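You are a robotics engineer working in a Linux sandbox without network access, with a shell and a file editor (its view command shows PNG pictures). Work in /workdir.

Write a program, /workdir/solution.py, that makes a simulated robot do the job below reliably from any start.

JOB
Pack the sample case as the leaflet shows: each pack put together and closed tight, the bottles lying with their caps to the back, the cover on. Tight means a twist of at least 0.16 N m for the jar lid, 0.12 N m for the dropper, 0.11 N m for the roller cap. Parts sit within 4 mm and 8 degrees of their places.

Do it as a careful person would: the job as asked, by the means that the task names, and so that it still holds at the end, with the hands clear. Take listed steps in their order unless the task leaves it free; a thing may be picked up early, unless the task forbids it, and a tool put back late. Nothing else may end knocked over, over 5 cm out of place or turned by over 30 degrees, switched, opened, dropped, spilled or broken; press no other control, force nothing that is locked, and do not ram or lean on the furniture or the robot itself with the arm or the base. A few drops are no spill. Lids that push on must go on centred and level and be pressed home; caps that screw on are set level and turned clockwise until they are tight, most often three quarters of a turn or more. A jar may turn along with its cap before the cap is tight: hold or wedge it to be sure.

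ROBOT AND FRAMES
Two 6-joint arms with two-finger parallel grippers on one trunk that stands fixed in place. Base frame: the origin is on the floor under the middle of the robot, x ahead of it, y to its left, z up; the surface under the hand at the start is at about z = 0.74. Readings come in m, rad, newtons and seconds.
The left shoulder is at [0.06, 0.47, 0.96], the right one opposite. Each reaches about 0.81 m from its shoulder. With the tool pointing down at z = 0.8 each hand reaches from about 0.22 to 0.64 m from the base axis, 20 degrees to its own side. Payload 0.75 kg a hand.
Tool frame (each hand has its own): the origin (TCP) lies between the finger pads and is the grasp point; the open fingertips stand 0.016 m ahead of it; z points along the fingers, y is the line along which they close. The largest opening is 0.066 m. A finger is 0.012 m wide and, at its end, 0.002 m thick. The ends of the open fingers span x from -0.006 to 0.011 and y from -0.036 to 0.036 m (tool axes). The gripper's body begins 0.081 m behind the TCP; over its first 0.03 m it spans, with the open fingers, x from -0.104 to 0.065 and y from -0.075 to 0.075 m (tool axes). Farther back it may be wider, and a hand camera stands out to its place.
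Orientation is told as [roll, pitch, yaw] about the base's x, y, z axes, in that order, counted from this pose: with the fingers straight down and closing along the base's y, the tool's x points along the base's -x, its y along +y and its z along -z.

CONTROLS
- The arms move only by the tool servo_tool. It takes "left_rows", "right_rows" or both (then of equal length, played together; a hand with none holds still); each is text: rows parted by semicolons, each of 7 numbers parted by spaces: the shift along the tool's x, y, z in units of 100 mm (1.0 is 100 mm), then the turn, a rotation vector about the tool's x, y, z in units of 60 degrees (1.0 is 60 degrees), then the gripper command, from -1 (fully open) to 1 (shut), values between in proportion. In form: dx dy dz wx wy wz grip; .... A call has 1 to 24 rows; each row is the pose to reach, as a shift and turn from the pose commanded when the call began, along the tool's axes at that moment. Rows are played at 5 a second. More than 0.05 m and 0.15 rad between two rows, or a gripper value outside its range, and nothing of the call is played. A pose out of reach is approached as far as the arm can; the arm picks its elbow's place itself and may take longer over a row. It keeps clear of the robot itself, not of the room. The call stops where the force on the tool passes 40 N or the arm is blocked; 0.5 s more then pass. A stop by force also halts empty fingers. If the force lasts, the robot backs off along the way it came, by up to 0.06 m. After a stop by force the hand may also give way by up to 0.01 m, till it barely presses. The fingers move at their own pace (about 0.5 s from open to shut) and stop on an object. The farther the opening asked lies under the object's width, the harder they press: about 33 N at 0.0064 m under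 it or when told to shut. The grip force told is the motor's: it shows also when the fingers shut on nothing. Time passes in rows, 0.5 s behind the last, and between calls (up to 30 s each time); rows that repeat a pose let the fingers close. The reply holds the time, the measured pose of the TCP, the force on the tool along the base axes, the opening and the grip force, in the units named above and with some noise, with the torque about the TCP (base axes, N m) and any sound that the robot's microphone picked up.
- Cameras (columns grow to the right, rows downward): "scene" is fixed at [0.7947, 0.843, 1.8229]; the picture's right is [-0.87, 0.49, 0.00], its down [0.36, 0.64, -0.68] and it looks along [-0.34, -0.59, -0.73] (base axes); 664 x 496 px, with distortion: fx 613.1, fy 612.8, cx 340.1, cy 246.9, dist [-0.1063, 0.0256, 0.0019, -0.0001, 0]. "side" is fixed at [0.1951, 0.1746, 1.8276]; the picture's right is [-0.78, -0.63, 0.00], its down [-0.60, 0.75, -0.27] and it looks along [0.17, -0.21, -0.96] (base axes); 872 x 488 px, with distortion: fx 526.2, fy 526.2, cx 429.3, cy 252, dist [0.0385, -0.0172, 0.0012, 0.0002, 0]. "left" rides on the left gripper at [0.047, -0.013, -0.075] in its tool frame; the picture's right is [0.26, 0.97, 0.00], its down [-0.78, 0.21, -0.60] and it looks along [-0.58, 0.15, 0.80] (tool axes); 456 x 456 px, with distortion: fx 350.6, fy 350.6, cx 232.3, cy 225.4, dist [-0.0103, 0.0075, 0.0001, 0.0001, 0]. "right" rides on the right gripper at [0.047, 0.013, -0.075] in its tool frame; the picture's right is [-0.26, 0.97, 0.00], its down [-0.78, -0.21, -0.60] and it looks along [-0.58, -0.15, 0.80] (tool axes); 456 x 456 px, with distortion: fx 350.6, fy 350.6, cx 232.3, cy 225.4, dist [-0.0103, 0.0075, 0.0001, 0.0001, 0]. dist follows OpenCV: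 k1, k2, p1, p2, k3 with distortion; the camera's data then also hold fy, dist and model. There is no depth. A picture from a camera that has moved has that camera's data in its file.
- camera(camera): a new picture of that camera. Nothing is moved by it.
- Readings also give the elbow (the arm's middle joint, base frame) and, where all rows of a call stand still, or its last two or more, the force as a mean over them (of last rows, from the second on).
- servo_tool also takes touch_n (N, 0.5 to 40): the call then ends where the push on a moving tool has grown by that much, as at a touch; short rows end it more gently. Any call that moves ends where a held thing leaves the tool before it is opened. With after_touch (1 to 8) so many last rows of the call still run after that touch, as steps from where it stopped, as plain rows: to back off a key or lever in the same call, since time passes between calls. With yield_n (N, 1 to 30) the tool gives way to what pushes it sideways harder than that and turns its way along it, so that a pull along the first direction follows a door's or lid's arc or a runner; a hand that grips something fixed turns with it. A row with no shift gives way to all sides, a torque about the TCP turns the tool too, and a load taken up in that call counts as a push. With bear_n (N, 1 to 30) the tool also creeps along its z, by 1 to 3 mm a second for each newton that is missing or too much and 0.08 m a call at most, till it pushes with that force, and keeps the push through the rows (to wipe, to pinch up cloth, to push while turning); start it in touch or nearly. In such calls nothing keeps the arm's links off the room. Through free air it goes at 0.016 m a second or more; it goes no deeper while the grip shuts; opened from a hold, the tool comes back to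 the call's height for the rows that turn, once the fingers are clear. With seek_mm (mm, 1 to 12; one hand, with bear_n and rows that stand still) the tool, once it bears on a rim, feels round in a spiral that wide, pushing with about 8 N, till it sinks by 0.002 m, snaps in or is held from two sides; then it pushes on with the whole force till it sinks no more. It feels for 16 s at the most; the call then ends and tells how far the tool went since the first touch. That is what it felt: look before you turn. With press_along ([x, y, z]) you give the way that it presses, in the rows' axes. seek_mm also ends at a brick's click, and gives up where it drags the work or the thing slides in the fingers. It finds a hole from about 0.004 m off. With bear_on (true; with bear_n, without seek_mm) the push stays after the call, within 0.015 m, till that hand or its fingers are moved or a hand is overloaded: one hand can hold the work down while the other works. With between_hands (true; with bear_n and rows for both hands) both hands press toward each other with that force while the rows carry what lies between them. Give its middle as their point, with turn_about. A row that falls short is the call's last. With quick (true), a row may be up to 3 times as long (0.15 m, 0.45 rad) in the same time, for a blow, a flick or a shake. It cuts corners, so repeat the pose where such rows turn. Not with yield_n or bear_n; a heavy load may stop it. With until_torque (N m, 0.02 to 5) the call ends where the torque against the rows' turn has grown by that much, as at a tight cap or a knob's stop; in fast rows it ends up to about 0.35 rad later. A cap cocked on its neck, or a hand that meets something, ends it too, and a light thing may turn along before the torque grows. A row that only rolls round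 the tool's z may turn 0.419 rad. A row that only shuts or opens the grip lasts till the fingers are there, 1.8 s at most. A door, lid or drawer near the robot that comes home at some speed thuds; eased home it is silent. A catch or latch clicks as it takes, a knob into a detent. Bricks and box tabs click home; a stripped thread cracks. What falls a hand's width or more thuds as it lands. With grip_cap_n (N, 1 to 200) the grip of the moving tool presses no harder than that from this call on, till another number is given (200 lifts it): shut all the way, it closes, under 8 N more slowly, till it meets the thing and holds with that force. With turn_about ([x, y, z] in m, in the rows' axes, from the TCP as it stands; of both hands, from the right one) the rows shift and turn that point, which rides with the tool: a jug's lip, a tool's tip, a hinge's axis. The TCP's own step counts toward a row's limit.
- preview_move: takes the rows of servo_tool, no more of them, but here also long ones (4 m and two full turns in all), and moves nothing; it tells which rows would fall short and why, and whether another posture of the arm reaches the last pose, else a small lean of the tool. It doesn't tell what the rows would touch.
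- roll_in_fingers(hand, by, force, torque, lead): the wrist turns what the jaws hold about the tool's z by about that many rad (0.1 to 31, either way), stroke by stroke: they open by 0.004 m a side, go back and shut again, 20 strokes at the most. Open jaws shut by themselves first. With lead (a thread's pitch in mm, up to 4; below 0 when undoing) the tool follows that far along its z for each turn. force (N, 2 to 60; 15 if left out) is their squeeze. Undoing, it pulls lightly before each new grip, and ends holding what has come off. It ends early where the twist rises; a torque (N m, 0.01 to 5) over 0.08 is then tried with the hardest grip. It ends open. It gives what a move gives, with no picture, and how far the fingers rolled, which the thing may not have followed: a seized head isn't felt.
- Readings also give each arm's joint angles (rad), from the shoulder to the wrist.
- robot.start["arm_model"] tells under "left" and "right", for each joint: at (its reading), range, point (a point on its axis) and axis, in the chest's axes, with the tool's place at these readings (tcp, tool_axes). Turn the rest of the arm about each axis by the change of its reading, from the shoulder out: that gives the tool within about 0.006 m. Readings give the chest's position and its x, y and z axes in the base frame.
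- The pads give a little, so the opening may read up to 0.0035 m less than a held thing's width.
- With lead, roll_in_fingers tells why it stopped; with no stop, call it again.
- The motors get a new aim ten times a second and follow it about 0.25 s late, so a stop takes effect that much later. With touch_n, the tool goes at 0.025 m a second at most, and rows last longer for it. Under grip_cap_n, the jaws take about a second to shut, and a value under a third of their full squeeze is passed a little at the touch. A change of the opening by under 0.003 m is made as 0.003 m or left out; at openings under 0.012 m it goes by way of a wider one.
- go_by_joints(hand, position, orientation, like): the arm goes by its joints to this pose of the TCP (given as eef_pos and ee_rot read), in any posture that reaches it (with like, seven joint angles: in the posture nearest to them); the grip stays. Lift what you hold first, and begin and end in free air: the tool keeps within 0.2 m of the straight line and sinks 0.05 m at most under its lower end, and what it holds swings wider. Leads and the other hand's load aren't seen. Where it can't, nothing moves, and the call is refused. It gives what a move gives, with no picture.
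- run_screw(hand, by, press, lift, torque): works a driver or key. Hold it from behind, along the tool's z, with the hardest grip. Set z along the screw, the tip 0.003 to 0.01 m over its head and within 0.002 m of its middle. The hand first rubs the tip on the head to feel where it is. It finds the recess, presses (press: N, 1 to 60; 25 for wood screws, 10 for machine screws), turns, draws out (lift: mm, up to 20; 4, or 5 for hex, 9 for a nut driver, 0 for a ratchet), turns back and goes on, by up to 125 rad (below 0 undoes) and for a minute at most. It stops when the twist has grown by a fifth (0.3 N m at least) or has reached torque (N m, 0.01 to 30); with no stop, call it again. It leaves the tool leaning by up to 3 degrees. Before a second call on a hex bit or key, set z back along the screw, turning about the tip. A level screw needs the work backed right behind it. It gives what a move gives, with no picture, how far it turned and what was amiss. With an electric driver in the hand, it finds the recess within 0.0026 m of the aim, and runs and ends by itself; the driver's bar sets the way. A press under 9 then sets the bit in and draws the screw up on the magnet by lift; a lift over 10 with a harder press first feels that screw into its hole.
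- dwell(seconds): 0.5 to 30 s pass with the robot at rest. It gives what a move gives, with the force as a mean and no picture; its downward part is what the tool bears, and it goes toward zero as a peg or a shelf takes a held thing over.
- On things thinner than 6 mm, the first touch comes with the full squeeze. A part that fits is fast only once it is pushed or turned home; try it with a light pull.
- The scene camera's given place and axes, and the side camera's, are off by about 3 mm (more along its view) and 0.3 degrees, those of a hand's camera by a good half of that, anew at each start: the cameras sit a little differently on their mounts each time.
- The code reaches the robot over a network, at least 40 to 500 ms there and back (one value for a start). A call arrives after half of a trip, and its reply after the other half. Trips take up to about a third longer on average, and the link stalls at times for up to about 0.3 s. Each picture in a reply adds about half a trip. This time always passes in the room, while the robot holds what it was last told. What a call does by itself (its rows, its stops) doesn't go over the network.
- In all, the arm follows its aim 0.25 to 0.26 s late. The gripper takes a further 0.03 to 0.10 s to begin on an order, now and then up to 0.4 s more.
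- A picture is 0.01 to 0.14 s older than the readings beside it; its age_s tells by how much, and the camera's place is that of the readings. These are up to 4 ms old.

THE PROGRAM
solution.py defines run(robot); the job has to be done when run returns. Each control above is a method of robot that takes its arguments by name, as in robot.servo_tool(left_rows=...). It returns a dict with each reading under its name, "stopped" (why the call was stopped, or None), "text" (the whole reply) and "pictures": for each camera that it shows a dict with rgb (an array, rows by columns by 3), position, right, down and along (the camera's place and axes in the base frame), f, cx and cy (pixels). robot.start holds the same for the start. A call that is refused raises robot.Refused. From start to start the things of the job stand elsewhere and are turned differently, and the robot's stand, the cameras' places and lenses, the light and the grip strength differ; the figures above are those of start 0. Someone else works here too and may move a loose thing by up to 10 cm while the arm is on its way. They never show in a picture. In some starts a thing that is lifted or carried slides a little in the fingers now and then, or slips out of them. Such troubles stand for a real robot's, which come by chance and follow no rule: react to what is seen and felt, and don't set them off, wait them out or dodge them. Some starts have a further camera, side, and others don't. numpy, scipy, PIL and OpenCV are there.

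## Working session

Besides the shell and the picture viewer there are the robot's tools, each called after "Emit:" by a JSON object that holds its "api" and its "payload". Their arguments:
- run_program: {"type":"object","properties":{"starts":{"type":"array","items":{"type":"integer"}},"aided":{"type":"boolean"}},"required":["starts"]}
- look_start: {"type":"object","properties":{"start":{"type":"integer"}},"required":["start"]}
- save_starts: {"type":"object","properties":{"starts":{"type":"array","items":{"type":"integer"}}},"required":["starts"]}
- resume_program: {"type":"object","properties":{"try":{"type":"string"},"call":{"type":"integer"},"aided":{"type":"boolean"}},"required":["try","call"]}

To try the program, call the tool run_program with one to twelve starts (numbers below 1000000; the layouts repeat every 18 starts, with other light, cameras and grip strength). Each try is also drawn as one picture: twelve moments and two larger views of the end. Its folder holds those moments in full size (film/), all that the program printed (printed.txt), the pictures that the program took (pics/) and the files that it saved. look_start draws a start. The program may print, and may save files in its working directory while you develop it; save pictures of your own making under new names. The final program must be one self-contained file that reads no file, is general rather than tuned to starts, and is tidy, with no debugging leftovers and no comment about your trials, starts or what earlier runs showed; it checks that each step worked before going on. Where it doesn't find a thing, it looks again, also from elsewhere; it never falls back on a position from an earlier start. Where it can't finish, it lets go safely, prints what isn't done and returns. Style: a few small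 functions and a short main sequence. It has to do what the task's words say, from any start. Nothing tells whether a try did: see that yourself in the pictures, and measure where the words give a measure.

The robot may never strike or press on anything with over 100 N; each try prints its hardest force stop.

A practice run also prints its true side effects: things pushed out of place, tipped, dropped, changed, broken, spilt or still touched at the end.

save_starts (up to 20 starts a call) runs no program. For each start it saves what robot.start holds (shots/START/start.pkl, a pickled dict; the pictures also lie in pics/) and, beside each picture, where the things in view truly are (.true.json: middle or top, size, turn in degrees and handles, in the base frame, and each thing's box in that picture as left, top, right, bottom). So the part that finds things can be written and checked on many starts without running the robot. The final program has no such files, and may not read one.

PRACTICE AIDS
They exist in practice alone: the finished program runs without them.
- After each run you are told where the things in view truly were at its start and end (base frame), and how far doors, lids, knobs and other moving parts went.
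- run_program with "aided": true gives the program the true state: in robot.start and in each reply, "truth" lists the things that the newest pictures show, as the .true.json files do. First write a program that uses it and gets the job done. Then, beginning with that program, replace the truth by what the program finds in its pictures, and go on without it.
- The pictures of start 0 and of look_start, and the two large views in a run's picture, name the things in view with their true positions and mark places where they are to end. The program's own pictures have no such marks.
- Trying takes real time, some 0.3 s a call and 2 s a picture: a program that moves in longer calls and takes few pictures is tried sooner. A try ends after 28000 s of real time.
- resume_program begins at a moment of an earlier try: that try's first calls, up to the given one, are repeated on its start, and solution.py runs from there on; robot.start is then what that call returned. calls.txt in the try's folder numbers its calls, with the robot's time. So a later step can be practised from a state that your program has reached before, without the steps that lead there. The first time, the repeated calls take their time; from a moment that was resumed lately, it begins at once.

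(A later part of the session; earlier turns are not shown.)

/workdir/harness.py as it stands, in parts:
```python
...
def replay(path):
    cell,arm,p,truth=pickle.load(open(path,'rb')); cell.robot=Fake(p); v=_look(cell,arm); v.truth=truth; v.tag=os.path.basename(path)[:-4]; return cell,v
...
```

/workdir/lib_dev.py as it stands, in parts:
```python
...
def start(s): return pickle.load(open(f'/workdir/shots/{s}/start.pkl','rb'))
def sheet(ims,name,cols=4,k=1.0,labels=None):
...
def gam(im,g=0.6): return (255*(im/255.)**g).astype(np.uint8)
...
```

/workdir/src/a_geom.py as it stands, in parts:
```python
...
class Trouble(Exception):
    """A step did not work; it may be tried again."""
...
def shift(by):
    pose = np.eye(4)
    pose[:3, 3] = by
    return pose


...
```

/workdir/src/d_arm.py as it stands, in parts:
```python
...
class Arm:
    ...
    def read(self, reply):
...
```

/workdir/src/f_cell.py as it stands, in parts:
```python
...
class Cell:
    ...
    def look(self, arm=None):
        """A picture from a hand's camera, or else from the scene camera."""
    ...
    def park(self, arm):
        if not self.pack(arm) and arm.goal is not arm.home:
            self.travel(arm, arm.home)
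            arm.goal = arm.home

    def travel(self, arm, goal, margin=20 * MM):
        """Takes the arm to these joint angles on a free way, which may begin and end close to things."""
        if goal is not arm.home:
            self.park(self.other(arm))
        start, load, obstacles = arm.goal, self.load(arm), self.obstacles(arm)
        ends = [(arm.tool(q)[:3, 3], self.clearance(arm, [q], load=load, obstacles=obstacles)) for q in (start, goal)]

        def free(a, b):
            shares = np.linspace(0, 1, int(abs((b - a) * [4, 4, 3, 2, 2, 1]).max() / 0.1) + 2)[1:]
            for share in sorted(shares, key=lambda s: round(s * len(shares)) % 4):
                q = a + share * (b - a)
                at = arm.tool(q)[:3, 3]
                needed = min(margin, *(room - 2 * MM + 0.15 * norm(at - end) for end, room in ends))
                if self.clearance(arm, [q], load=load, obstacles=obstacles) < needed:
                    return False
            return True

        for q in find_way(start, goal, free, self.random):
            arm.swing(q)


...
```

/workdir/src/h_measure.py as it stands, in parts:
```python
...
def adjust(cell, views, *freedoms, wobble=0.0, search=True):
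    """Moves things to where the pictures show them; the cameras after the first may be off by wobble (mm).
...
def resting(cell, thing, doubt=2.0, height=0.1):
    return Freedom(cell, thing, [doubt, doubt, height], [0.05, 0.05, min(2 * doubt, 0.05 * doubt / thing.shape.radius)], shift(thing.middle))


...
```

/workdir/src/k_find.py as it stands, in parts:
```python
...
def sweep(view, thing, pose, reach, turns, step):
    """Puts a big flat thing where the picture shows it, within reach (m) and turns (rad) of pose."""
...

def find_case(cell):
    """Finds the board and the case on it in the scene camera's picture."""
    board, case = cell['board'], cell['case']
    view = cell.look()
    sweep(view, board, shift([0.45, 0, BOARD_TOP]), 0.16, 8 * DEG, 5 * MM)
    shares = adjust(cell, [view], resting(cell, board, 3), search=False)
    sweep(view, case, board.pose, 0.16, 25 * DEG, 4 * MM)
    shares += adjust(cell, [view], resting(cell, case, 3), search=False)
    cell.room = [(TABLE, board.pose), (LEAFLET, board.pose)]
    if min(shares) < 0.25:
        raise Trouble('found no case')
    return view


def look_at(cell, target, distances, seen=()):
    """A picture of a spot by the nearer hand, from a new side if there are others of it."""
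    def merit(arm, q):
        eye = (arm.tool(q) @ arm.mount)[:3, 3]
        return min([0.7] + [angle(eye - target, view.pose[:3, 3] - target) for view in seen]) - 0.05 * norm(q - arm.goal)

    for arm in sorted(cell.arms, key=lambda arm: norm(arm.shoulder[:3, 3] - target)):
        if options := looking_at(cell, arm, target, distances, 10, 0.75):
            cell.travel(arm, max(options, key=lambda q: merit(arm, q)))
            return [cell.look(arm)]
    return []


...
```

```bash
cd /workdir && cat solution.py harness.py expbase.py exp.py last.sh data.py dry.py
```

```text
import sys; sys.path.insert(0,'/workdir')
import harness
def run(robot):
    g=dict(harness.sol.__dict__,H=harness); [exec(compile(open(f'/workdir/{f}.py').read(),f'/workdir/{f}.py','exec'),g) for f in ('expbase','exp')]
    try: g['go'](harness.begin(robot))
    except Exception:
        import traceback; harness.crash()
"""dev: loads the sources into one namespace, logs, checkpoints"""
import os
os.environ.setdefault('OPENBLAS_NUM_THREADS','1')
import sys,glob,pickle,time,types,traceback,json
import numpy as np,cv2
cv2.setNumThreads(1)
np.set_printoptions(suppress=True,linewidth=250)
sol=types.ModuleType('sol'); sys.modules['sol']=sol
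STATE=dict(calls=0,t=0,log=None,pics=0,cell=None,t0=time.time())
def note(*a):
    line=f"[{STATE['calls']} {STATE['t']:.0f}s cpu{time.process_time():.0f}] "+' '.join(str(x.round(2).tolist() if isinstance(x,np.ndarray) else round(float(x),3) if isinstance(x,(float,np.floating)) else x) for x in a)
    if STATE['log']: STATE['log'].write(line+'\n'); STATE['log'].flush()
    else: print(line)
sol.note=note; sol.H=sys.modules[__name__]
for f in sorted(glob.glob('/workdir/src/*.py')): exec(compile(open(f).read(),f,'exec'),sol.__dict__)
NAMES={'cream jar':'jar','inner cup':'cup','jar liner':'liner','jar lid':'lid','powder compact':'compact','case cover':'cover','roller insert':'insert','kitting board':'board','sample case':'case','dropper hanger':'hanger'}
class Spy:
    def __init__(s,robot): s.robot=robot; s.start=robot.start; s.Refused=robot.Refused; s.truth={}; s.take(robot.start); s.last=robot.start; s.picture=None
    def take(s,r):
        for t in r.get('truth',[]) or []: s.truth[NAMES.get(t['name'],t['name'])]=dict(t,call=STATE['calls'])
    def __getattr__(s,name):
        def f(**kw):
            STATE['calls']+=1
            try: r=getattr(s.robot,name)(**kw)
            except s.Refused as e:
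                STATE['calls']-=1; note('  REFUSED',name,str(e),{k:np.round(v,3).tolist() if isinstance(v,list) else v[:60] if isinstance(v,str) else v for k,v in kw.items()},[(s.last[h+'_joint angles'],s.last[h+'_eef_pos']) for h in('left','right') if kw.get('hand',h)==h]); raise
            s.take(r); STATE['t']=r.get('time_s',STATE['t'])
            if 'time_s' in r:
                s.last=r
                extra=[l for l in r['text'].split('\n') if not l.startswith(('left_','right_','time_s','chest','truth')) and 'joints allow' not in l]
                if extra: note('  said',name,extra,[r[h+'_joint angles'] for h in('left','right')] if r.get('stopped') else '')
            else: s.picture=r['pictures'][kw['camera']]; STATE['pics']+=1
            return r
        return f
def begin(robot):
    STATE['log']=open('log.txt','w'); return Spy(robot)
def save(cell,tag):
    robot=cell.robot; cell.robot=None
    pickle.dump((cell,STATE['calls']),open(f'cp_{tag}.pkl','wb')); cell.robot=robot; note('CHECKPOINT',tag,STATE['calls'])
def restore(robot,path):
    cell,STATE['calls']=pickle.load(open('/workdir/runs/'+path,'rb')); cell.robot=robot
    for t in cell.things.values(): t.shape=sol.SHAPES[t.name]
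    cell.heard=''; cell.room=[(sol.TABLE,cell['board'].pose),(sol.LEAFLET,cell['board'].pose)]
    for a in cell.arms:
        a.read(robot.start)
        if not hasattr(a,'trails'): a.trails=np.zeros((2,6))
        if not hasattr(a,'push'): a.push=np.zeros(3); a.target=a.goal+a.trim
    return cell
def true_pose(t,name):
    s=sol; h=t['size'][2]
    if name=='board': return s.shift([*t['centre'][:2],0.75])
    if name in('case','hanger'): return s.shift([*t['centre'][:2],0.75])
    T=s.shift(t['centre'])@s.turn(s.Z*t['yaw']*s.DEG)@s.turn(s.Y*t['tilt']*s.DEG)@s.shift([0,0,-h/2])
    return T@s.shift([0,0,0.052]) if name=='dropper' else T

import copyreg
def _shape(key): return SH[key]
SH=dict(sol.SHAPES,TABLE=sol.TABLE,LEAFLET=sol.LEAFLET,UNKNOWN=sol.UNKNOWN,STAND=sol.STAND); KEY={id(v):k for k,v in SH.items()}
copyreg.pickle(sol.Shape,lambda s:(_shape,(KEY[id(s)],)) if id(s) in KEY else (object.__new__,(sol.Shape,),s.__dict__))
copyreg.pickle(sol.View,lambda v:(type(None),()))
_look=sol.Cell.look
def look(cell,arm=None):
    v=_look(cell,arm); robot=cell.robot
    if isinstance(robot,Spy):
        os.makedirs('looks',exist_ok=True); cell.robot=None; v.tag=f"{STATE['calls']:04d}"
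        pickle.dump((cell,arm,robot.picture,robot.truth),open(f"looks/{v.tag}.pkl",'wb')); cell.robot=robot
    return v
sol.Cell.look=look
class Fake:
    Refused=KeyError
    def __init__(s,p): s.p=p
    def dwell(s,**k): return {}
    def camera(s,camera): return {'pictures':{camera:s.p}}
def replay(path):
    cell,arm,p,truth=pickle.load(open(path,'rb')); cell.robot=Fake(p); v=_look(cell,arm); v.truth=truth; v.tag=os.path.basename(path)[:-4]; return cell,v
def overlay(cell,v,things,k=2,half=None,at=None):
    from devvis import draw
    cell.furnish(v); p=v.project(sol.carry(things[0].seen(v),things[0].shape.middle) if at is None else at)
    return draw(sol.__dict__,v,[(t.shape,t.seen(v),[t]) for t in things],k,None if half is None else (*p,half))
def show(cell,v,things,tag,k=2,half=110):
    cv2.imwrite(f's_{tag}.png',overlay(cell,v,things,k,half)[...,::-1])

def crash():
    t,e,tb=sys.exc_info(); note('CRASH',t.__name__,e,'|',' < '.join(f'{f.name}:{f.lineno}' for f in traceback.extract_tb(tb)[::-1]))
def setup(robot):
    cell=Cell(robot)
    for n in ('case','board','hanger'): cell[n].put(H.true_pose(robot.truth[n],n))
    cell.room=[(TABLE,cell['board'].pose),(LEAFLET,cell['case'].pose),(UNKNOWN,cell['board'].pose)]
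    for a in cell.arms:
        a.anchor()
    for a in cell.arms[::-1]: cell.park(a)
    for a in cell.arms: calibrate(cell,a); cell.park(a)
    cell.room.pop()
    for n in cell.things: cell[n].put(H.true_pose(robot.truth[n],n))
    H.save(cell,'cal'); return cell
def err(a): return small_step(a.aim,a.pose)*1000
def truth(robot,*names):
    robot.camera(camera='scene')
    for n in names:
        t=robot.truth[n]; note('  TRUE',n,(np.array(t['centre'])*1000).round(),t['yaw'],t['tilt'],'' if t['call']==H.STATE['calls'] else 'OLD',{k:v for k,v in t.items() if k not in('name','centre','size','yaw','tilt','box','call','foot_top_z')} or '')
def snap(robot,cam,tag):
    cv2.imwrite(f's_{tag}.png',(255*(robot.camera(camera=cam)['pictures'][cam]['rgb'][...,::-1]/255)**.75).astype(np.uint8))
def raw(a,tag,wait=1):
    if wait: a.cell.call('dwell',seconds=wait)
    qc=posture(inv(a.shoulder)@a.order)
    note(tag,'defl',((qc-a.q+sag_and_slack(a.q)[0])*1000).round().astype(int),'F',a.force,'T',a.torque,'off',((a.pose[:3,3]-a.aim[:3,3])*1000).round(1),'z',round(a.pose[2,3]*1000,1),'op',round(a.opening*1000,1),a.cell.robot.last[a.name+'_grip_force'])
def true_shift(robot,thing):
    """moves the thing's believed pose so that its middle is the true one"""
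    robot.camera(camera='scene'); t=robot.truth[thing.name]
    d=np.array(t['centre'])-carry(thing.pose,thing.shape.middle); thing.put(shift(d)@thing.pose,thing.parent); note('  shifted',thing.name,d*1000,'tilt',t['tilt'],'' if t['call']==H.STATE['calls'] else 'OLD')
def lying(t,way=0):
    return shift(t['centre'])@turn(Z*(t['yaw']+way)*DEG)@turn(Y*np.pi/2)@shift(-Z*t['size'][2]/2)
def lookat(cell,a,p,n,d=(.14,.18)):
    vs=[]
    for q in looking_at(cell,a,p,d,n): cell.travel(a,q); vs.append(cell.look(a))
    return vs
def go(robot):
    cell=Cell(robot); cell.room=[(UNKNOWN,np.eye(4))]
    for a in cell.arms: a.anchor()
    for a in cell.arms[::-1]: cell.park(a)
    T0={k:dict(v) for k,v in robot.truth.items()}
    v=find_case(cell); cell.room.append((UNKNOWN,np.eye(4)))
    for a in cell.arms: calibrate(cell,a)
    note('SURVEY'); survey(cell)
    for a in cell.arms: cell.park(a)
    cell.look(); H.save(cell,'survey')
    d=cell['case'].pose@inv(H.true_pose(robot.truth['case'],'case')); cell.room.pop()
    for n in cell.things:
        t=robot.truth.get(n)
        if t and n not in('case','board'):
            t=dict(t,yaw=t['yaw']+90*(n=='perfume bottle' and t['tilt']<45)); cell[n].put(d@H.true_pose(t,n))
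    note('CLOSE')
    for t in sorted(cell.known(),key=lambda t:t.middle[1]):
        if t.name in('case','board'): continue
        vs=[]
        for k in range(2): vs+=look_at(cell,t.middle,(.16,.21),vs)
        note('  of',t.name,[v.tag for v in vs])
    for n,t in robot.truth.items():
        if n in T0 and norm(np.subtract(t['centre'],T0[n]['centre']))>.003: note('MOVED',n,T0[n]['centre'],t['centre'])
#!/bin/bash
d=$(ls -d /workdir/runs/* | tail -1); cat $d/log.txt | cut -d' ' -f4- | grep -v "${2:-xxxx}" | cut -c1-${1:-190}
tail -1 $d/log.txt | cut -d' ' -f1-3
python3 - $d <<'P'
import sys,glob,os
from lib_dev import *
fs=sorted(glob.glob(sys.argv[1]+'/s_*.png'),key=os.path.getmtime)
if fs: sheet([np.array(Image.open(f)) for f in fs],'a',min(4,len(fs)),1 if len(fs)<5 else .8,[os.path.basename(f)[2:-4] for f in fs])
P
"""dev: survey datasets"""
from off import *
import re,io
def dataset(run):
    cell,_=pickle.load(open(f'/workdir/runs/{run}/cp_survey.pkl','rb'))
    log=open(f'/workdir/runs/{run}/log.txt').read(); close=int(re.search(r'\[(\d+) .*CLOSE',log)[1]); sv=int(re.search(r'\[(\d+) .*SURVEY',log)[1])
    of={m[1]:eval(m[2]) for m in re.finditer(r'of (.*) (\[.*\])',log)}
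    def get(tag):
        c,arm,p,tr=pickle.load(open(f'/workdir/runs/{run}/looks/{tag}.pkl','rb'))
        for a,b in zip(cell.arms,c.arms): a.q,a.opening=b.q,b.opening
        cell.robot=H.Fake(p); v=H._look(cell,arm and (cell.left if arm.name=='left' else cell.right)); v.tag=tag; v.truth=tr; return v
    tags=[os.path.basename(f)[:-4] for f in sorted(glob.glob(f'/workdir/runs/{run}/looks/*'))]
    views=[get(t) for t in tags if int(t)<=close]; scene=views[-1]; views=[v for v in views if v.arm]
    tr=scene.truth; d=cell['case'].pose@inv(H.true_pose(tr['case'],'case')); true={}
    for n in cell.things:
        if n in tr and n not in('case','board'):
            t=dict(tr[n],yaw=tr[n]['yaw']+90*(n=='perfume bottle' and tr[n]['tilt']<45)); true[n]=d@H.true_pose(t,n)
    cell.room=cell.room[:2]
    return cell,views,true,lambda name:[get(t) for t in of[name]],scene
import os
def runs(): return sorted(os.path.basename(os.path.dirname(f)) for f in glob.glob('/workdir/runs/*/cp_survey.pkl'))
"""dev: runs the planning of the whole job with a perfect make-believe robot"""
from off import *
S=H.sol
class Rob:
    Refused=KeyError
    def __init__(s,n): s.start=start(n)
def call(cell,control,**k): H.STATE['calls']+=1; cell.heard+='snap'; return {'stopped':None}
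def play(arm,path,**o):
    arm.goal=arm.q=path[-1]; H.STATE['calls']+=1+len(path)//24; H.STATE['t']+=len(path)/5+1; arm.cell.heard+='snap'
    if arm.grip>arm.opening-.002 or not getattr(arm,'held',0): arm.opening=arm.grip; arm.held=0
S.Arm.play=play; S.Cell.call=call
def look(cell,arm=None): H.STATE['calls']+=2; H.STATE['pics']+=1
S.Cell.look=look; S.adjust=lambda cell,views,*f,**k:[.7]*len(f); H.show=lambda *a,**k:None
def close_on(arm,thing,grip):
    S.creep_to(arm,thing.pose@grip.pose,arm.aim[:3,2]); arm.grip=0; arm.opening=grip.width; arm.held=1
S.close_on=close_on
def twist_tight(arm,giver,axis,twist): arm.follow(S.turning(arm.aim,axis,3)); return True
S.twist_tight=twist_tight
def layout(n,flip=0):
    cell=Cell(Rob(n)); T={H.NAMES.get(k,k):v for k,v in truth(n).items()}
    for name in cell.things:
        if name not in T: print('  not in truth',name); continue
        t=dict(T[name])
        if name=='perfume bottle' and t['tilt']<45: t['yaw']+=90
        if flip and t['tilt']>45: t['yaw']+=180
        cell[name].put(H.true_pose(t,name))
    cell.room=[(TABLE,cell['board'].pose),(LEAFLET,cell['board'].pose)]
    for a in cell.arms: a.q=a.goal=a.home
    return cell
def steps_of(cell):
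    R=cell.right; c=cell
    return [('jar',lambda:S.fit_on(c,c.arms,'jar')),('cup',lambda:S.fit_on(c,c.arms,'cup')),('liner',lambda:S.fit_on(c,c.arms,'liner')),('lid',lambda:S.fit_on(c,c.arms,'lid')),
      ('screw lid',lambda:S.screw_on(c,c.left,c['lid'],.16,22.5)),
      ('stand d',lambda:S.stand_ready(c,c['dropper bottle'])),('dropper',lambda:S.fit_on(c,[R],'dropper')),('screw d',lambda:S.screw_on(c,R,c['dropper'],.12,62)),
      ('stand r',lambda:S.stand_ready(c,c['roller bottle'])),('insert',lambda:S.fit_on(c,[R],'insert')),('press i',lambda:S.press_home(c,R,c['insert'],16,.0105,55)),
      ('rcap',lambda:S.fit_on(c,[R],'roller cap')),('screw r',lambda:S.screw_on(c,R,c['roller cap'],.11,52)),
      ('stand p',lambda:S.stand_ready(c,c['perfume bottle'])),('pcap',lambda:S.fit_on(c,[R],'perfume cap')),('press p',lambda:S.press_home(c,R,c['perfume cap'],27,.008,60.5)),
      ('perfume',lambda:S.fit_on(c,c.arms,'perfume bottle')),('compact',lambda:S.fit_on(c,c.arms,'compact')),('cover',lambda:S.fit_on(c,c.arms,'cover'))]
if __name__=='__main__':
    import sys,io
    verbose='-v' in sys.argv
    for n in [int(a) for a in sys.argv[1:] if a.isdigit()]:
        for flip in (0,1) if '-f' in sys.argv else (0,):
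            log=io.StringIO(); H.STATE.update(log=None if verbose else log,calls=0,t=0,pics=0); cell=layout(n,flip); t0=time.time(); res='OK'
            for name,step in steps_of(cell):
                try: step()
                except Trouble as e: res=f'FAIL {name}: {e}'; break
            L=log.getvalue().splitlines()
            print(n,flip,res,'calls',H.STATE['calls'],'pics',H.STATE['pics'],'cpu',round(time.time()-t0),'reloc',[' '.join(l.split('relocate ')[1].split('[')[0].split()) for l in L if 'relocate' in l],'low',[' '.join(l.split('grasp ')[1].split('[')[0].split()) for l in L if 'grasp' in l and float(l.split('[')[1].split()[-1] if 0 else l.rsplit('[',1)[0].split()[-1])<1.1],flush=True)
```

View /workdir/start0/pics/000_scene.png

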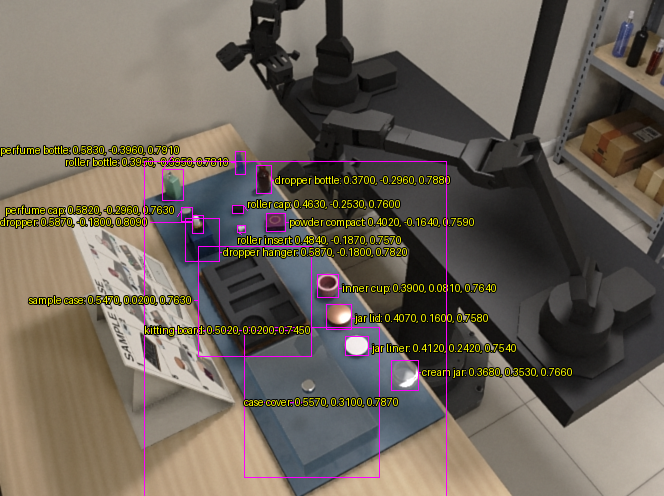

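```bash
cd /workdir && cat off.py lib_dev.py devvis.py looks.py; ls runs | tail -12; cat runs/038_start18/log.txt; python3 - <<'P'
from lib_dev import *
for s in range(18):
    st=start(s); print(s,{k:(np.round(v['position'],2).tolist(),v['rgb'].shape[:2]) for k,v in st['pictures'].items() if k in('scene','side')}, np.round(st['left_eef_pos'],2), np.round(st['right_eef_pos'],2))
P
```

```text
import harness as H,pickle,time
from lib_dev import *
globals().update({k:v for k,v in H.sol.__dict__.items() if not k.startswith('__')})
def cp(path):
    cell,_=pickle.load(open('/workdir/runs/'+path,'rb'))
    for t in cell.things.values(): t.shape=SHAPES[t.name]
    return cell
def why(cell,a,T,opening,but=()):
    q=a.posture(T)
    if q is None: return 'no posture',posture(inv(a.shoulder)@T)
    b=a.balls(q,opening); out=[]
    for shape,m,back in cell.obstacles(a,but):
        d=shape.distance(carry(back,b[:,:3]))-b[:,3]
        if d.min()<.012: out.append((H.KEY[id(shape)],round(d.min()*1000,1),int(d.argmin())))
    return q.round(2),round(ease(q),2),out
import json,glob,pickle,numpy as np,cv2
from PIL import Image
def truth(s):
    out={}
    for f in glob.glob(f'/workdir/shots/{s}/pics/*.true.json'):
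        for t in json.load(open(f))['things']: out[t['name']]=t
    return out
def start(s): return pickle.load(open(f'/workdir/shots/{s}/start.pkl','rb'))
def sheet(ims,name,cols=4,k=1.0,labels=None):
    ims=[cv2.resize(np.ascontiguousarray(i),None,fx=k,fy=k,interpolation=cv2.INTER_CUBIC if k>1 else cv2.INTER_AREA) if k!=1 else np.ascontiguousarray(i).copy() for i in ims]
    ims=[np.dstack([i]*3) if i.ndim==2 else i for i in ims]
    h=max(i.shape[0] for i in ims); w=max(i.shape[1] for i in ims); rows=-(-len(ims)//cols)
    S=np.zeros((rows*h,cols*w,3),np.uint8)
    for n,i in enumerate(ims):
        y,x=n//cols*h,n%cols*w; S[y:y+i.shape[0],x:x+i.shape[1]]=i
        if labels is not None: cv2.putText(S,str(labels[n]),(x+3,y+15),0,0.5,(255,255,0),1,cv2.LINE_AA)
    Image.fromarray(S).save(f'/workdir/view/{name}.png')
def gam(im,g=0.6): return (255*(im/255.)**g).astype(np.uint8)
def shots_of(run):
    L=pickle.load(open(f'/workdir/runs/{run}/log.pkl','rb'))
    return [dict(cam=e['kw']['camera'],pic=e['r']['pictures'][e['kw']['camera']],r=e['last'],cmd=e['cmd'],what=e.get('what')) for e in L if e['name']=='camera']
import sys
from lib_dev import *
def load(*parts):
    g={}
    for p in parts: exec(compile(open(f'/workdir/src/{p}.py').read(),f'/workdir/src/{p}.py','exec'),g)
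    return g
np.set_printoptions(suppress=True,linewidth=200)
def draw(g,view,items,k=2,box=None):
    im=cv2.resize(gam(view.rgb,.7),None,fx=k,fy=k,interpolation=cv2.INTER_CUBIC)
    for shape,pose,*rest in items:
        o=view.outline(shape,pose,rest[0] if rest else ())
        if not len(o[0]): continue
        uv=view.project(g['carry'](pose,o[0])); off,w,_=view.edges(o,pose,2)
        for (u,v),a in zip(uv,w):
            x,y=int(round((u+.5)*k-.5)),int(round((v+.5)*k-.5)); r=1 if k>1.5 else 0
            im[y:y+1+r,x:x+1+r]=(0,255,0) if a>0.3 else (255,0,0)
    if box is not None:
        u,v,h=box; im=cv2.getRectSubPix(im,(int(2*h*k),int(2*h*k)),(float(round(u*k)),float(round(v*k))))
    return im
from scipy.spatial import cKDTree
def shape_rates(build,s,keys):
    base=build(s); D={}
    for k in keys:
        s2=dict(s); s2[k]+=1e-2; b=build(s2)
        d,i=cKDTree(b.points).query(base.points); dd=(b.points[i]-base.points)/1e-2; dd[d>5e-5]=0; D[k]=dd
    return base,np.stack([D[k] for k in keys],-1),cKDTree(base.points)
"""dev: python3 looks.py RUN names(comma) half k tags... -> view/a.png with the believed state before the look's adjust"""
from off import *
import sys
run,names,half,k=sys.argv[1],sys.argv[2].split(','),int(sys.argv[3]),float(sys.argv[4])
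ims=[]
for tag in sys.argv[5:]:
    cell,v=H.replay(f'runs/{run}/looks/{int(tag):04d}.pkl')
    ts=[cell[n.replace('_',' ')] for n in names]; ts=[t for t in ts if t.local is not None]
    ims.append(H.overlay(cell,v,ts,k,half or None))
sheet(ims,'a',min(len(ims),max(1,int(1700/ims[0].shape[1]))),1,sys.argv[5:])
035_start9
036_start9
037_start9
038_start18
038_start19
038_start20
038_start21
038_start22
038_start23
038_start24
038_start25
038_start26
[6 10s cpu2]   adjust ('board', [-0.7, -0.7, -0.0, 0.0, 0.0, 0.0], 0.52) [481]
[6 10s cpu2]   adjust ('case', [2.6, -0.3, 0.0, 0.0, 0.0, 0.0], 0.06) [381]
[6 10s cpu2] CRASH Trouble found no case | find_case:34 < go:6 < run:5
0 {'scene': ([0.79, 0.84, 1.82], (496, 664)), 'side': ([0.2, 0.17, 1.83], (488, 872))} [0.35 0.05 0.97] [ 0.34 -0.24  1.07]
1 {'scene': ([0.92, 0.46, 1.6], (496, 664)), 'side': ([0.05, -0.06, 1.83], (488, 872))} [0.34 0.1  1.  ] [ 0.35 -0.23  1.02]
2 {'scene': ([0.98, -0.44, 1.96], (496, 664)), 'side': ([0.18, 0.05, 1.85], (488, 872))} [0.35 0.07 1.01] [ 0.41 -0.29  1.01]
3 {'scene': ([0.78, 0.59, 1.62], (496, 664)), 'side': ([0.2, -0.06, 1.85], (488, 872))} [0.28 0.06 1.05] [ 0.42 -0.32  1.01]
4 {'scene': ([0.17, 0.73, 1.54], (496, 664)), 'side': ([0.57, 0.06, 1.87], (488, 872))} [0.28 0.07 1.07] [ 0.31 -0.17  1.06]
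5 {'scene': ([0.87, 0.61, 1.45], (496, 664)), 'side': ([0.07, -0.04, 1.83], (488, 872))} [0.35 0.02 0.96] [ 0.33 -0.3   1.06]
6 {'scene': ([1.03, -0.35, 1.57], (496, 664)), 'side': ([0.09, -0.01, 2.19], (488, 872))} [0.39 0.15 0.97] [ 0.36 -0.21  1.05]
7 {'scene': ([-0.14, 0.6, 2.0], (496, 664)), 'side': ([0.53, -0.01, 1.93], (488, 872))} [0.35 0.04 0.96] [ 0.37 -0.34  1.01]
8 {'scene': ([0.84, 0.5, 1.61], (496, 664)), 'side': ([0.16, 0.05, 1.87], (488, 872))} [0.29 0.02 1.04] [ 0.41 -0.38  1.06]
9 {'scene': ([0.46, 1.1, 1.78], (496, 664)), 'side': ([-0.27, 0.79, 1.89], (488, 872))} [0.29 0.02 1.06] [ 0.34 -0.24  1.04]
10 {'scene': ([1.0, -0.27, 1.7], (496, 664)), 'side': ([0.04, 0.68, 1.97], (488, 872))} [0.35 0.07 1.01] [ 0.4 -0.3  1. ]
11 {'scene': ([0.91, -0.42, 1.57], (496, 664)), 'side': ([0.18, -0.05, 1.88], (488, 872))} [0.35 0.07 0.97] [ 0.3  -0.19  1.09]
12 {'scene': ([1.03, -0.4, 1.54], (496, 664)), 'side': ([0.09, 0.22, 1.82], (488, 872))} [0.33 0.13 1.02] [ 0.3  -0.18  1.09]
13 {'scene': ([0.96, -0.22, 1.69], (496, 664)), 'side': ([0.2, -0.04, 1.9], (488, 872))} [0.35 0.03 0.97] [ 0.32 -0.33  1.03]
14 {'scene': ([0.01, -0.52, 1.69], (496, 664)), 'side': ([0.77, -0.09, 1.85], (488, 872))} [0.34 0.09 1.  ] [ 0.33 -0.26  1.07]
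15 {'scene': ([0.23, 0.76, 1.45], (496, 664)), 'side': ([0.09, 0.03, 1.86], (488, 872))} [0.35 0.03 0.97] [ 0.47 -0.38  1.01]
16 {'scene': ([0.97, -0.02, 1.68], (496, 664)), 'side': ([0.12, 0.29, 1.82], (488, 872))} [0.35 0.02 0.96] [ 0.35 -0.33  1.  ]
17 {'scene': ([0.98, 0.45, 1.58], (496, 664)), 'side': ([0.29, 0.3, 1.82], (488, 872))} [0.35 0.23 1.  ] [ 0.34 -0.1   1.04]
```

```bash
cd /workdir && python3 - <<'P'
from off import *
ims=[start(s)['pictures']['scene']['rgb'] for s in range(18)]
c,v=H.replay(sorted(glob.glob('runs/038_start18/looks/*'))[0]); ims.append(v.rgb)
for s in range(19,24):
    c,v=H.replay(sorted(glob.glob(f'runs/038_start{s}/looks/*'))[0]); ims.append(v.rgb)
sheet([gam(i,.8) for i in ims],'a',6,.45,list(range(24)))
P
```

```text
(no output)
```

View /workdir/view/a.png

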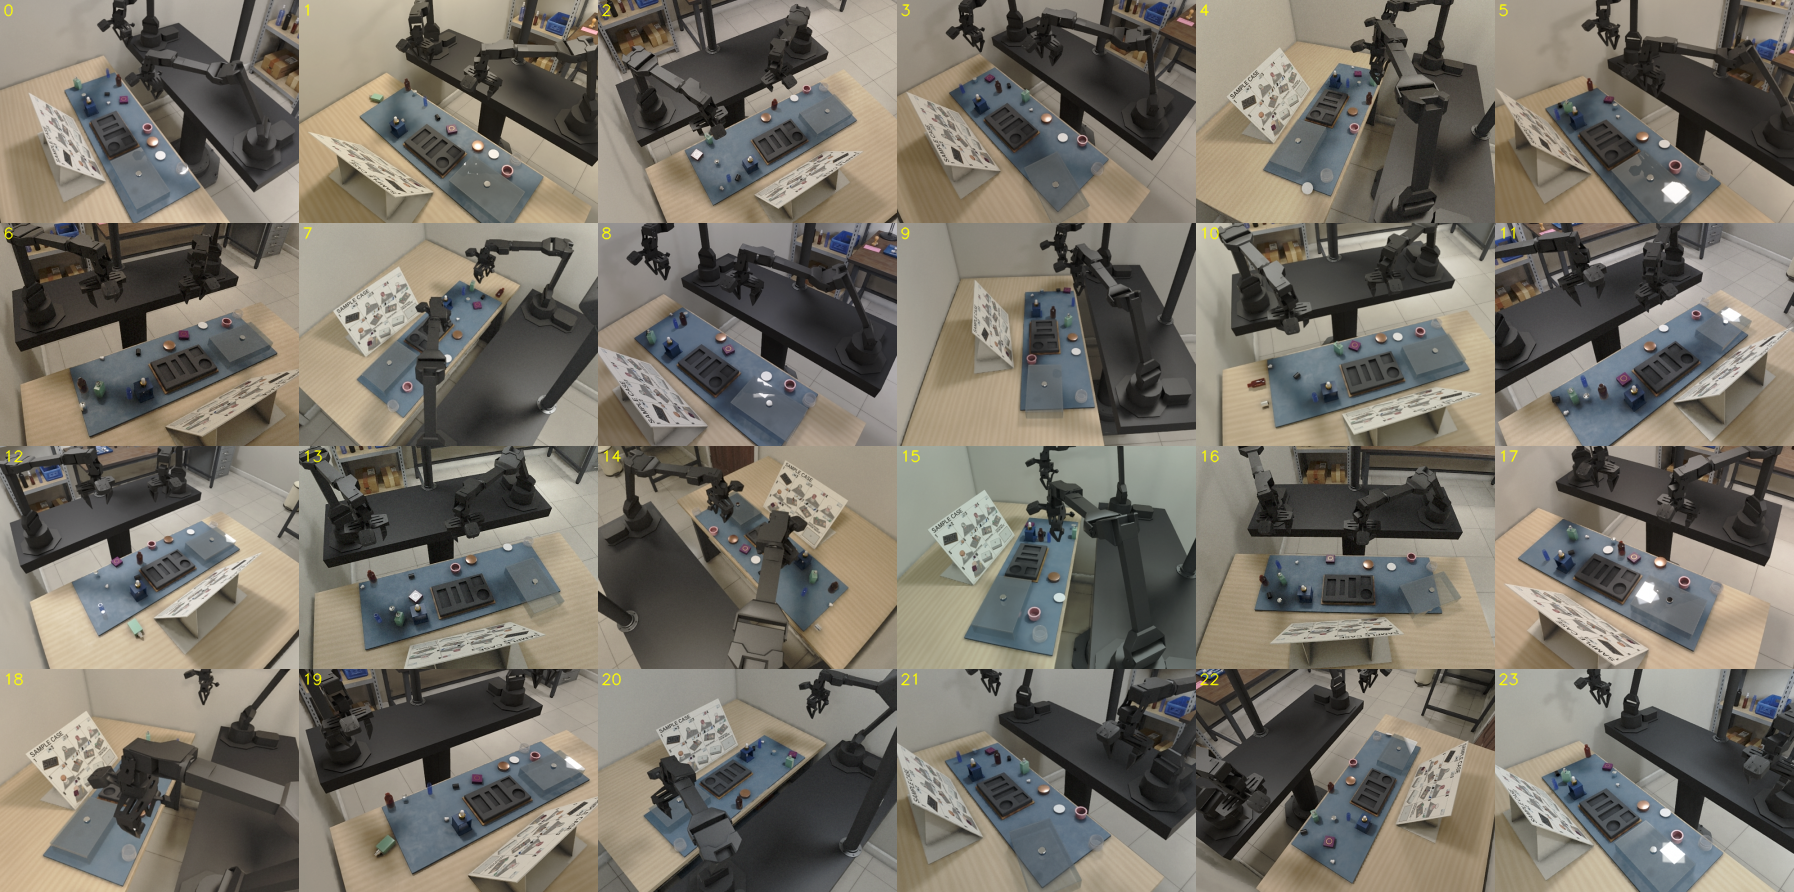

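```bash
cd /workdir && python3 - <<'P'
import re
p='src/k_find.py'; s=open(p).read()
a=s.index('def find_case'); b=s.index('def look_at')
s=s[:a]+'''def find_case(cell):
    """Finds the board and the case on it in the scene camera's picture, swinging the arms out of its way if need be."""
    board, case = cell['board'], cell['case']
    for waist in (0, 1.4, 0.7):
        for arm in cell.arms[::-1]:
            cell.travel(arm, arm.home - np.eye(6)[0] * waist * arm.side, alone=False)
        view = cell.look()
        sweep(view, board, shift([0.45, 0, BOARD_TOP]), 0.16, 8 * DEG, 5 * MM)
        shares = adjust(cell, [view], resting(cell, board, 3), search=False)
        sweep(view, case, board.pose, 0.16, 25 * DEG, 4 * MM)
        shares += adjust(cell, [view], resting(cell, case, 3), search=False)
        if min(shares) > 0.3:
            cell.room += [(TABLE, board.pose), (LEAFLET, board.pose)]
            return
        board.local = case.local = None
    raise Trouble('found no case')


'''+s[b:]
open(p,'w').write(s)
p='src/f_cell.py'; s=open(p).read()
s=s.replace('''            self.travel(arm, arm.home)
''','''            self.travel(arm, arm.home, alone=False)
''').replace('''    def travel(self, arm, goal, margin=20 * MM):''','''    def travel(self, arm, goal, margin=20 * MM, alone=True):''').replace('''        if goal is not arm.home:
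            self.park''','''        if alone:
            self.park''')
open(p,'w').write(s)
s=open('exp.py').read()
s=s.replace("    for a in cell.arms[::-1]: cell.park(a)\n    T0","    T0").replace("v=find_case(cell); cell.room.append((UNKNOWN,np.eye(4)))","find_case(cell)").replace("cell.room.pop()","cell.room.pop(0)")
open('exp.py','w').write(s)
s=open('data.py').read().replace("cell.room=cell.room[:2]","cell.room=[r for r in cell.room if r[0] is not UNKNOWN]"); open('data.py','w').write(s)
P
grep -h "adjust ('case'\|adjust ('board'" runs/038_*/log.txt | cut -d' ' -f4- | cut -c1-100; cat exp.py | head -8
```

```text
  adjust ('board', [-0.7, -0.7, -0.0, 0.0, 0.0, 0.0], 0.52) [481]
  adjust ('case', [2.6, -0.3, 0.0, 0.0, 0.0, 0.0], 0.06) [381]
  adjust ('board', [-1.1, -0.5, 0.0, 0.0, 0.0, -0.1], 0.72) [606]
  adjust ('case', [-2.2, 0.3, 0.0, 0.0, 0.0, -0.0], 0.69) [715]
  adjust ('board', [2.3, 0.7, 0.0, -0.0, -0.0, 0.1], 0.5) [559]
  adjust ('case', [1.5, 0.2, 0.0, -0.0, -0.0, -0.0], 0.68) [716]
  adjust ('board', [-0.7, -0.4, 0.0, -0.0, 0.0, 0.0], 0.48) [606]
  adjust ('case', [-0.5, 0.5, -0.0, 0.0, -0.0, 0.0], 0.57) [717]
  adjust ('board', [-0.1, -1.4, -0.0, 0.0, -0.0, -0.0], 0.73) [606]
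  adjust ('case', [-1.4, 0.7, 0.0, -0.0, -0.0, 0.1], 0.56) [776]
  adjust ('board', [-2.2, -0.7, 0.0, -0.0, -0.0, -0.1], 0.64) [530]
  adjust ('case', [-2.1, -0.8, 0.0, -0.0, 0.0, 0.0], 0.65) [715]
  adjust ('board', [-1.4, 0.6, -0.0, -0.0, -0.0, -0.1], 0.53) [551]
  adjust ('case', [-2.2, 0.3, 0.0, -0.0, -0.0, 0.2], 0.58) [715]
  adjust ('board', [-1.3, 1.3, -0.0, -0.0, -0.0, 0.1], 0.62) [575]
  adjust ('case', [-1.8, 0.8, 0.0, -0.0, 0.0, 0.1], 0.54) [717]
  adjust ('board', [1.2, -0.8, 0.0, -0.0, 0.0, -0.1], 0.59) [582]
  adjust ('case', [-2.2, -2.1, 0.0, 0.0, -0.0, -0.0], 0.61) [715]
def go(robot):
    cell=Cell(robot); cell.room=[(UNKNOWN,np.eye(4))]
    for a in cell.arms: a.anchor()
    T0={k:dict(v) for k,v in robot.truth.items()}
    find_case(cell)
    for a in cell.arms: calibrate(cell,a)
    note('SURVEY'); survey(cell)
    for a in cell.arms: cell.park(a)
```

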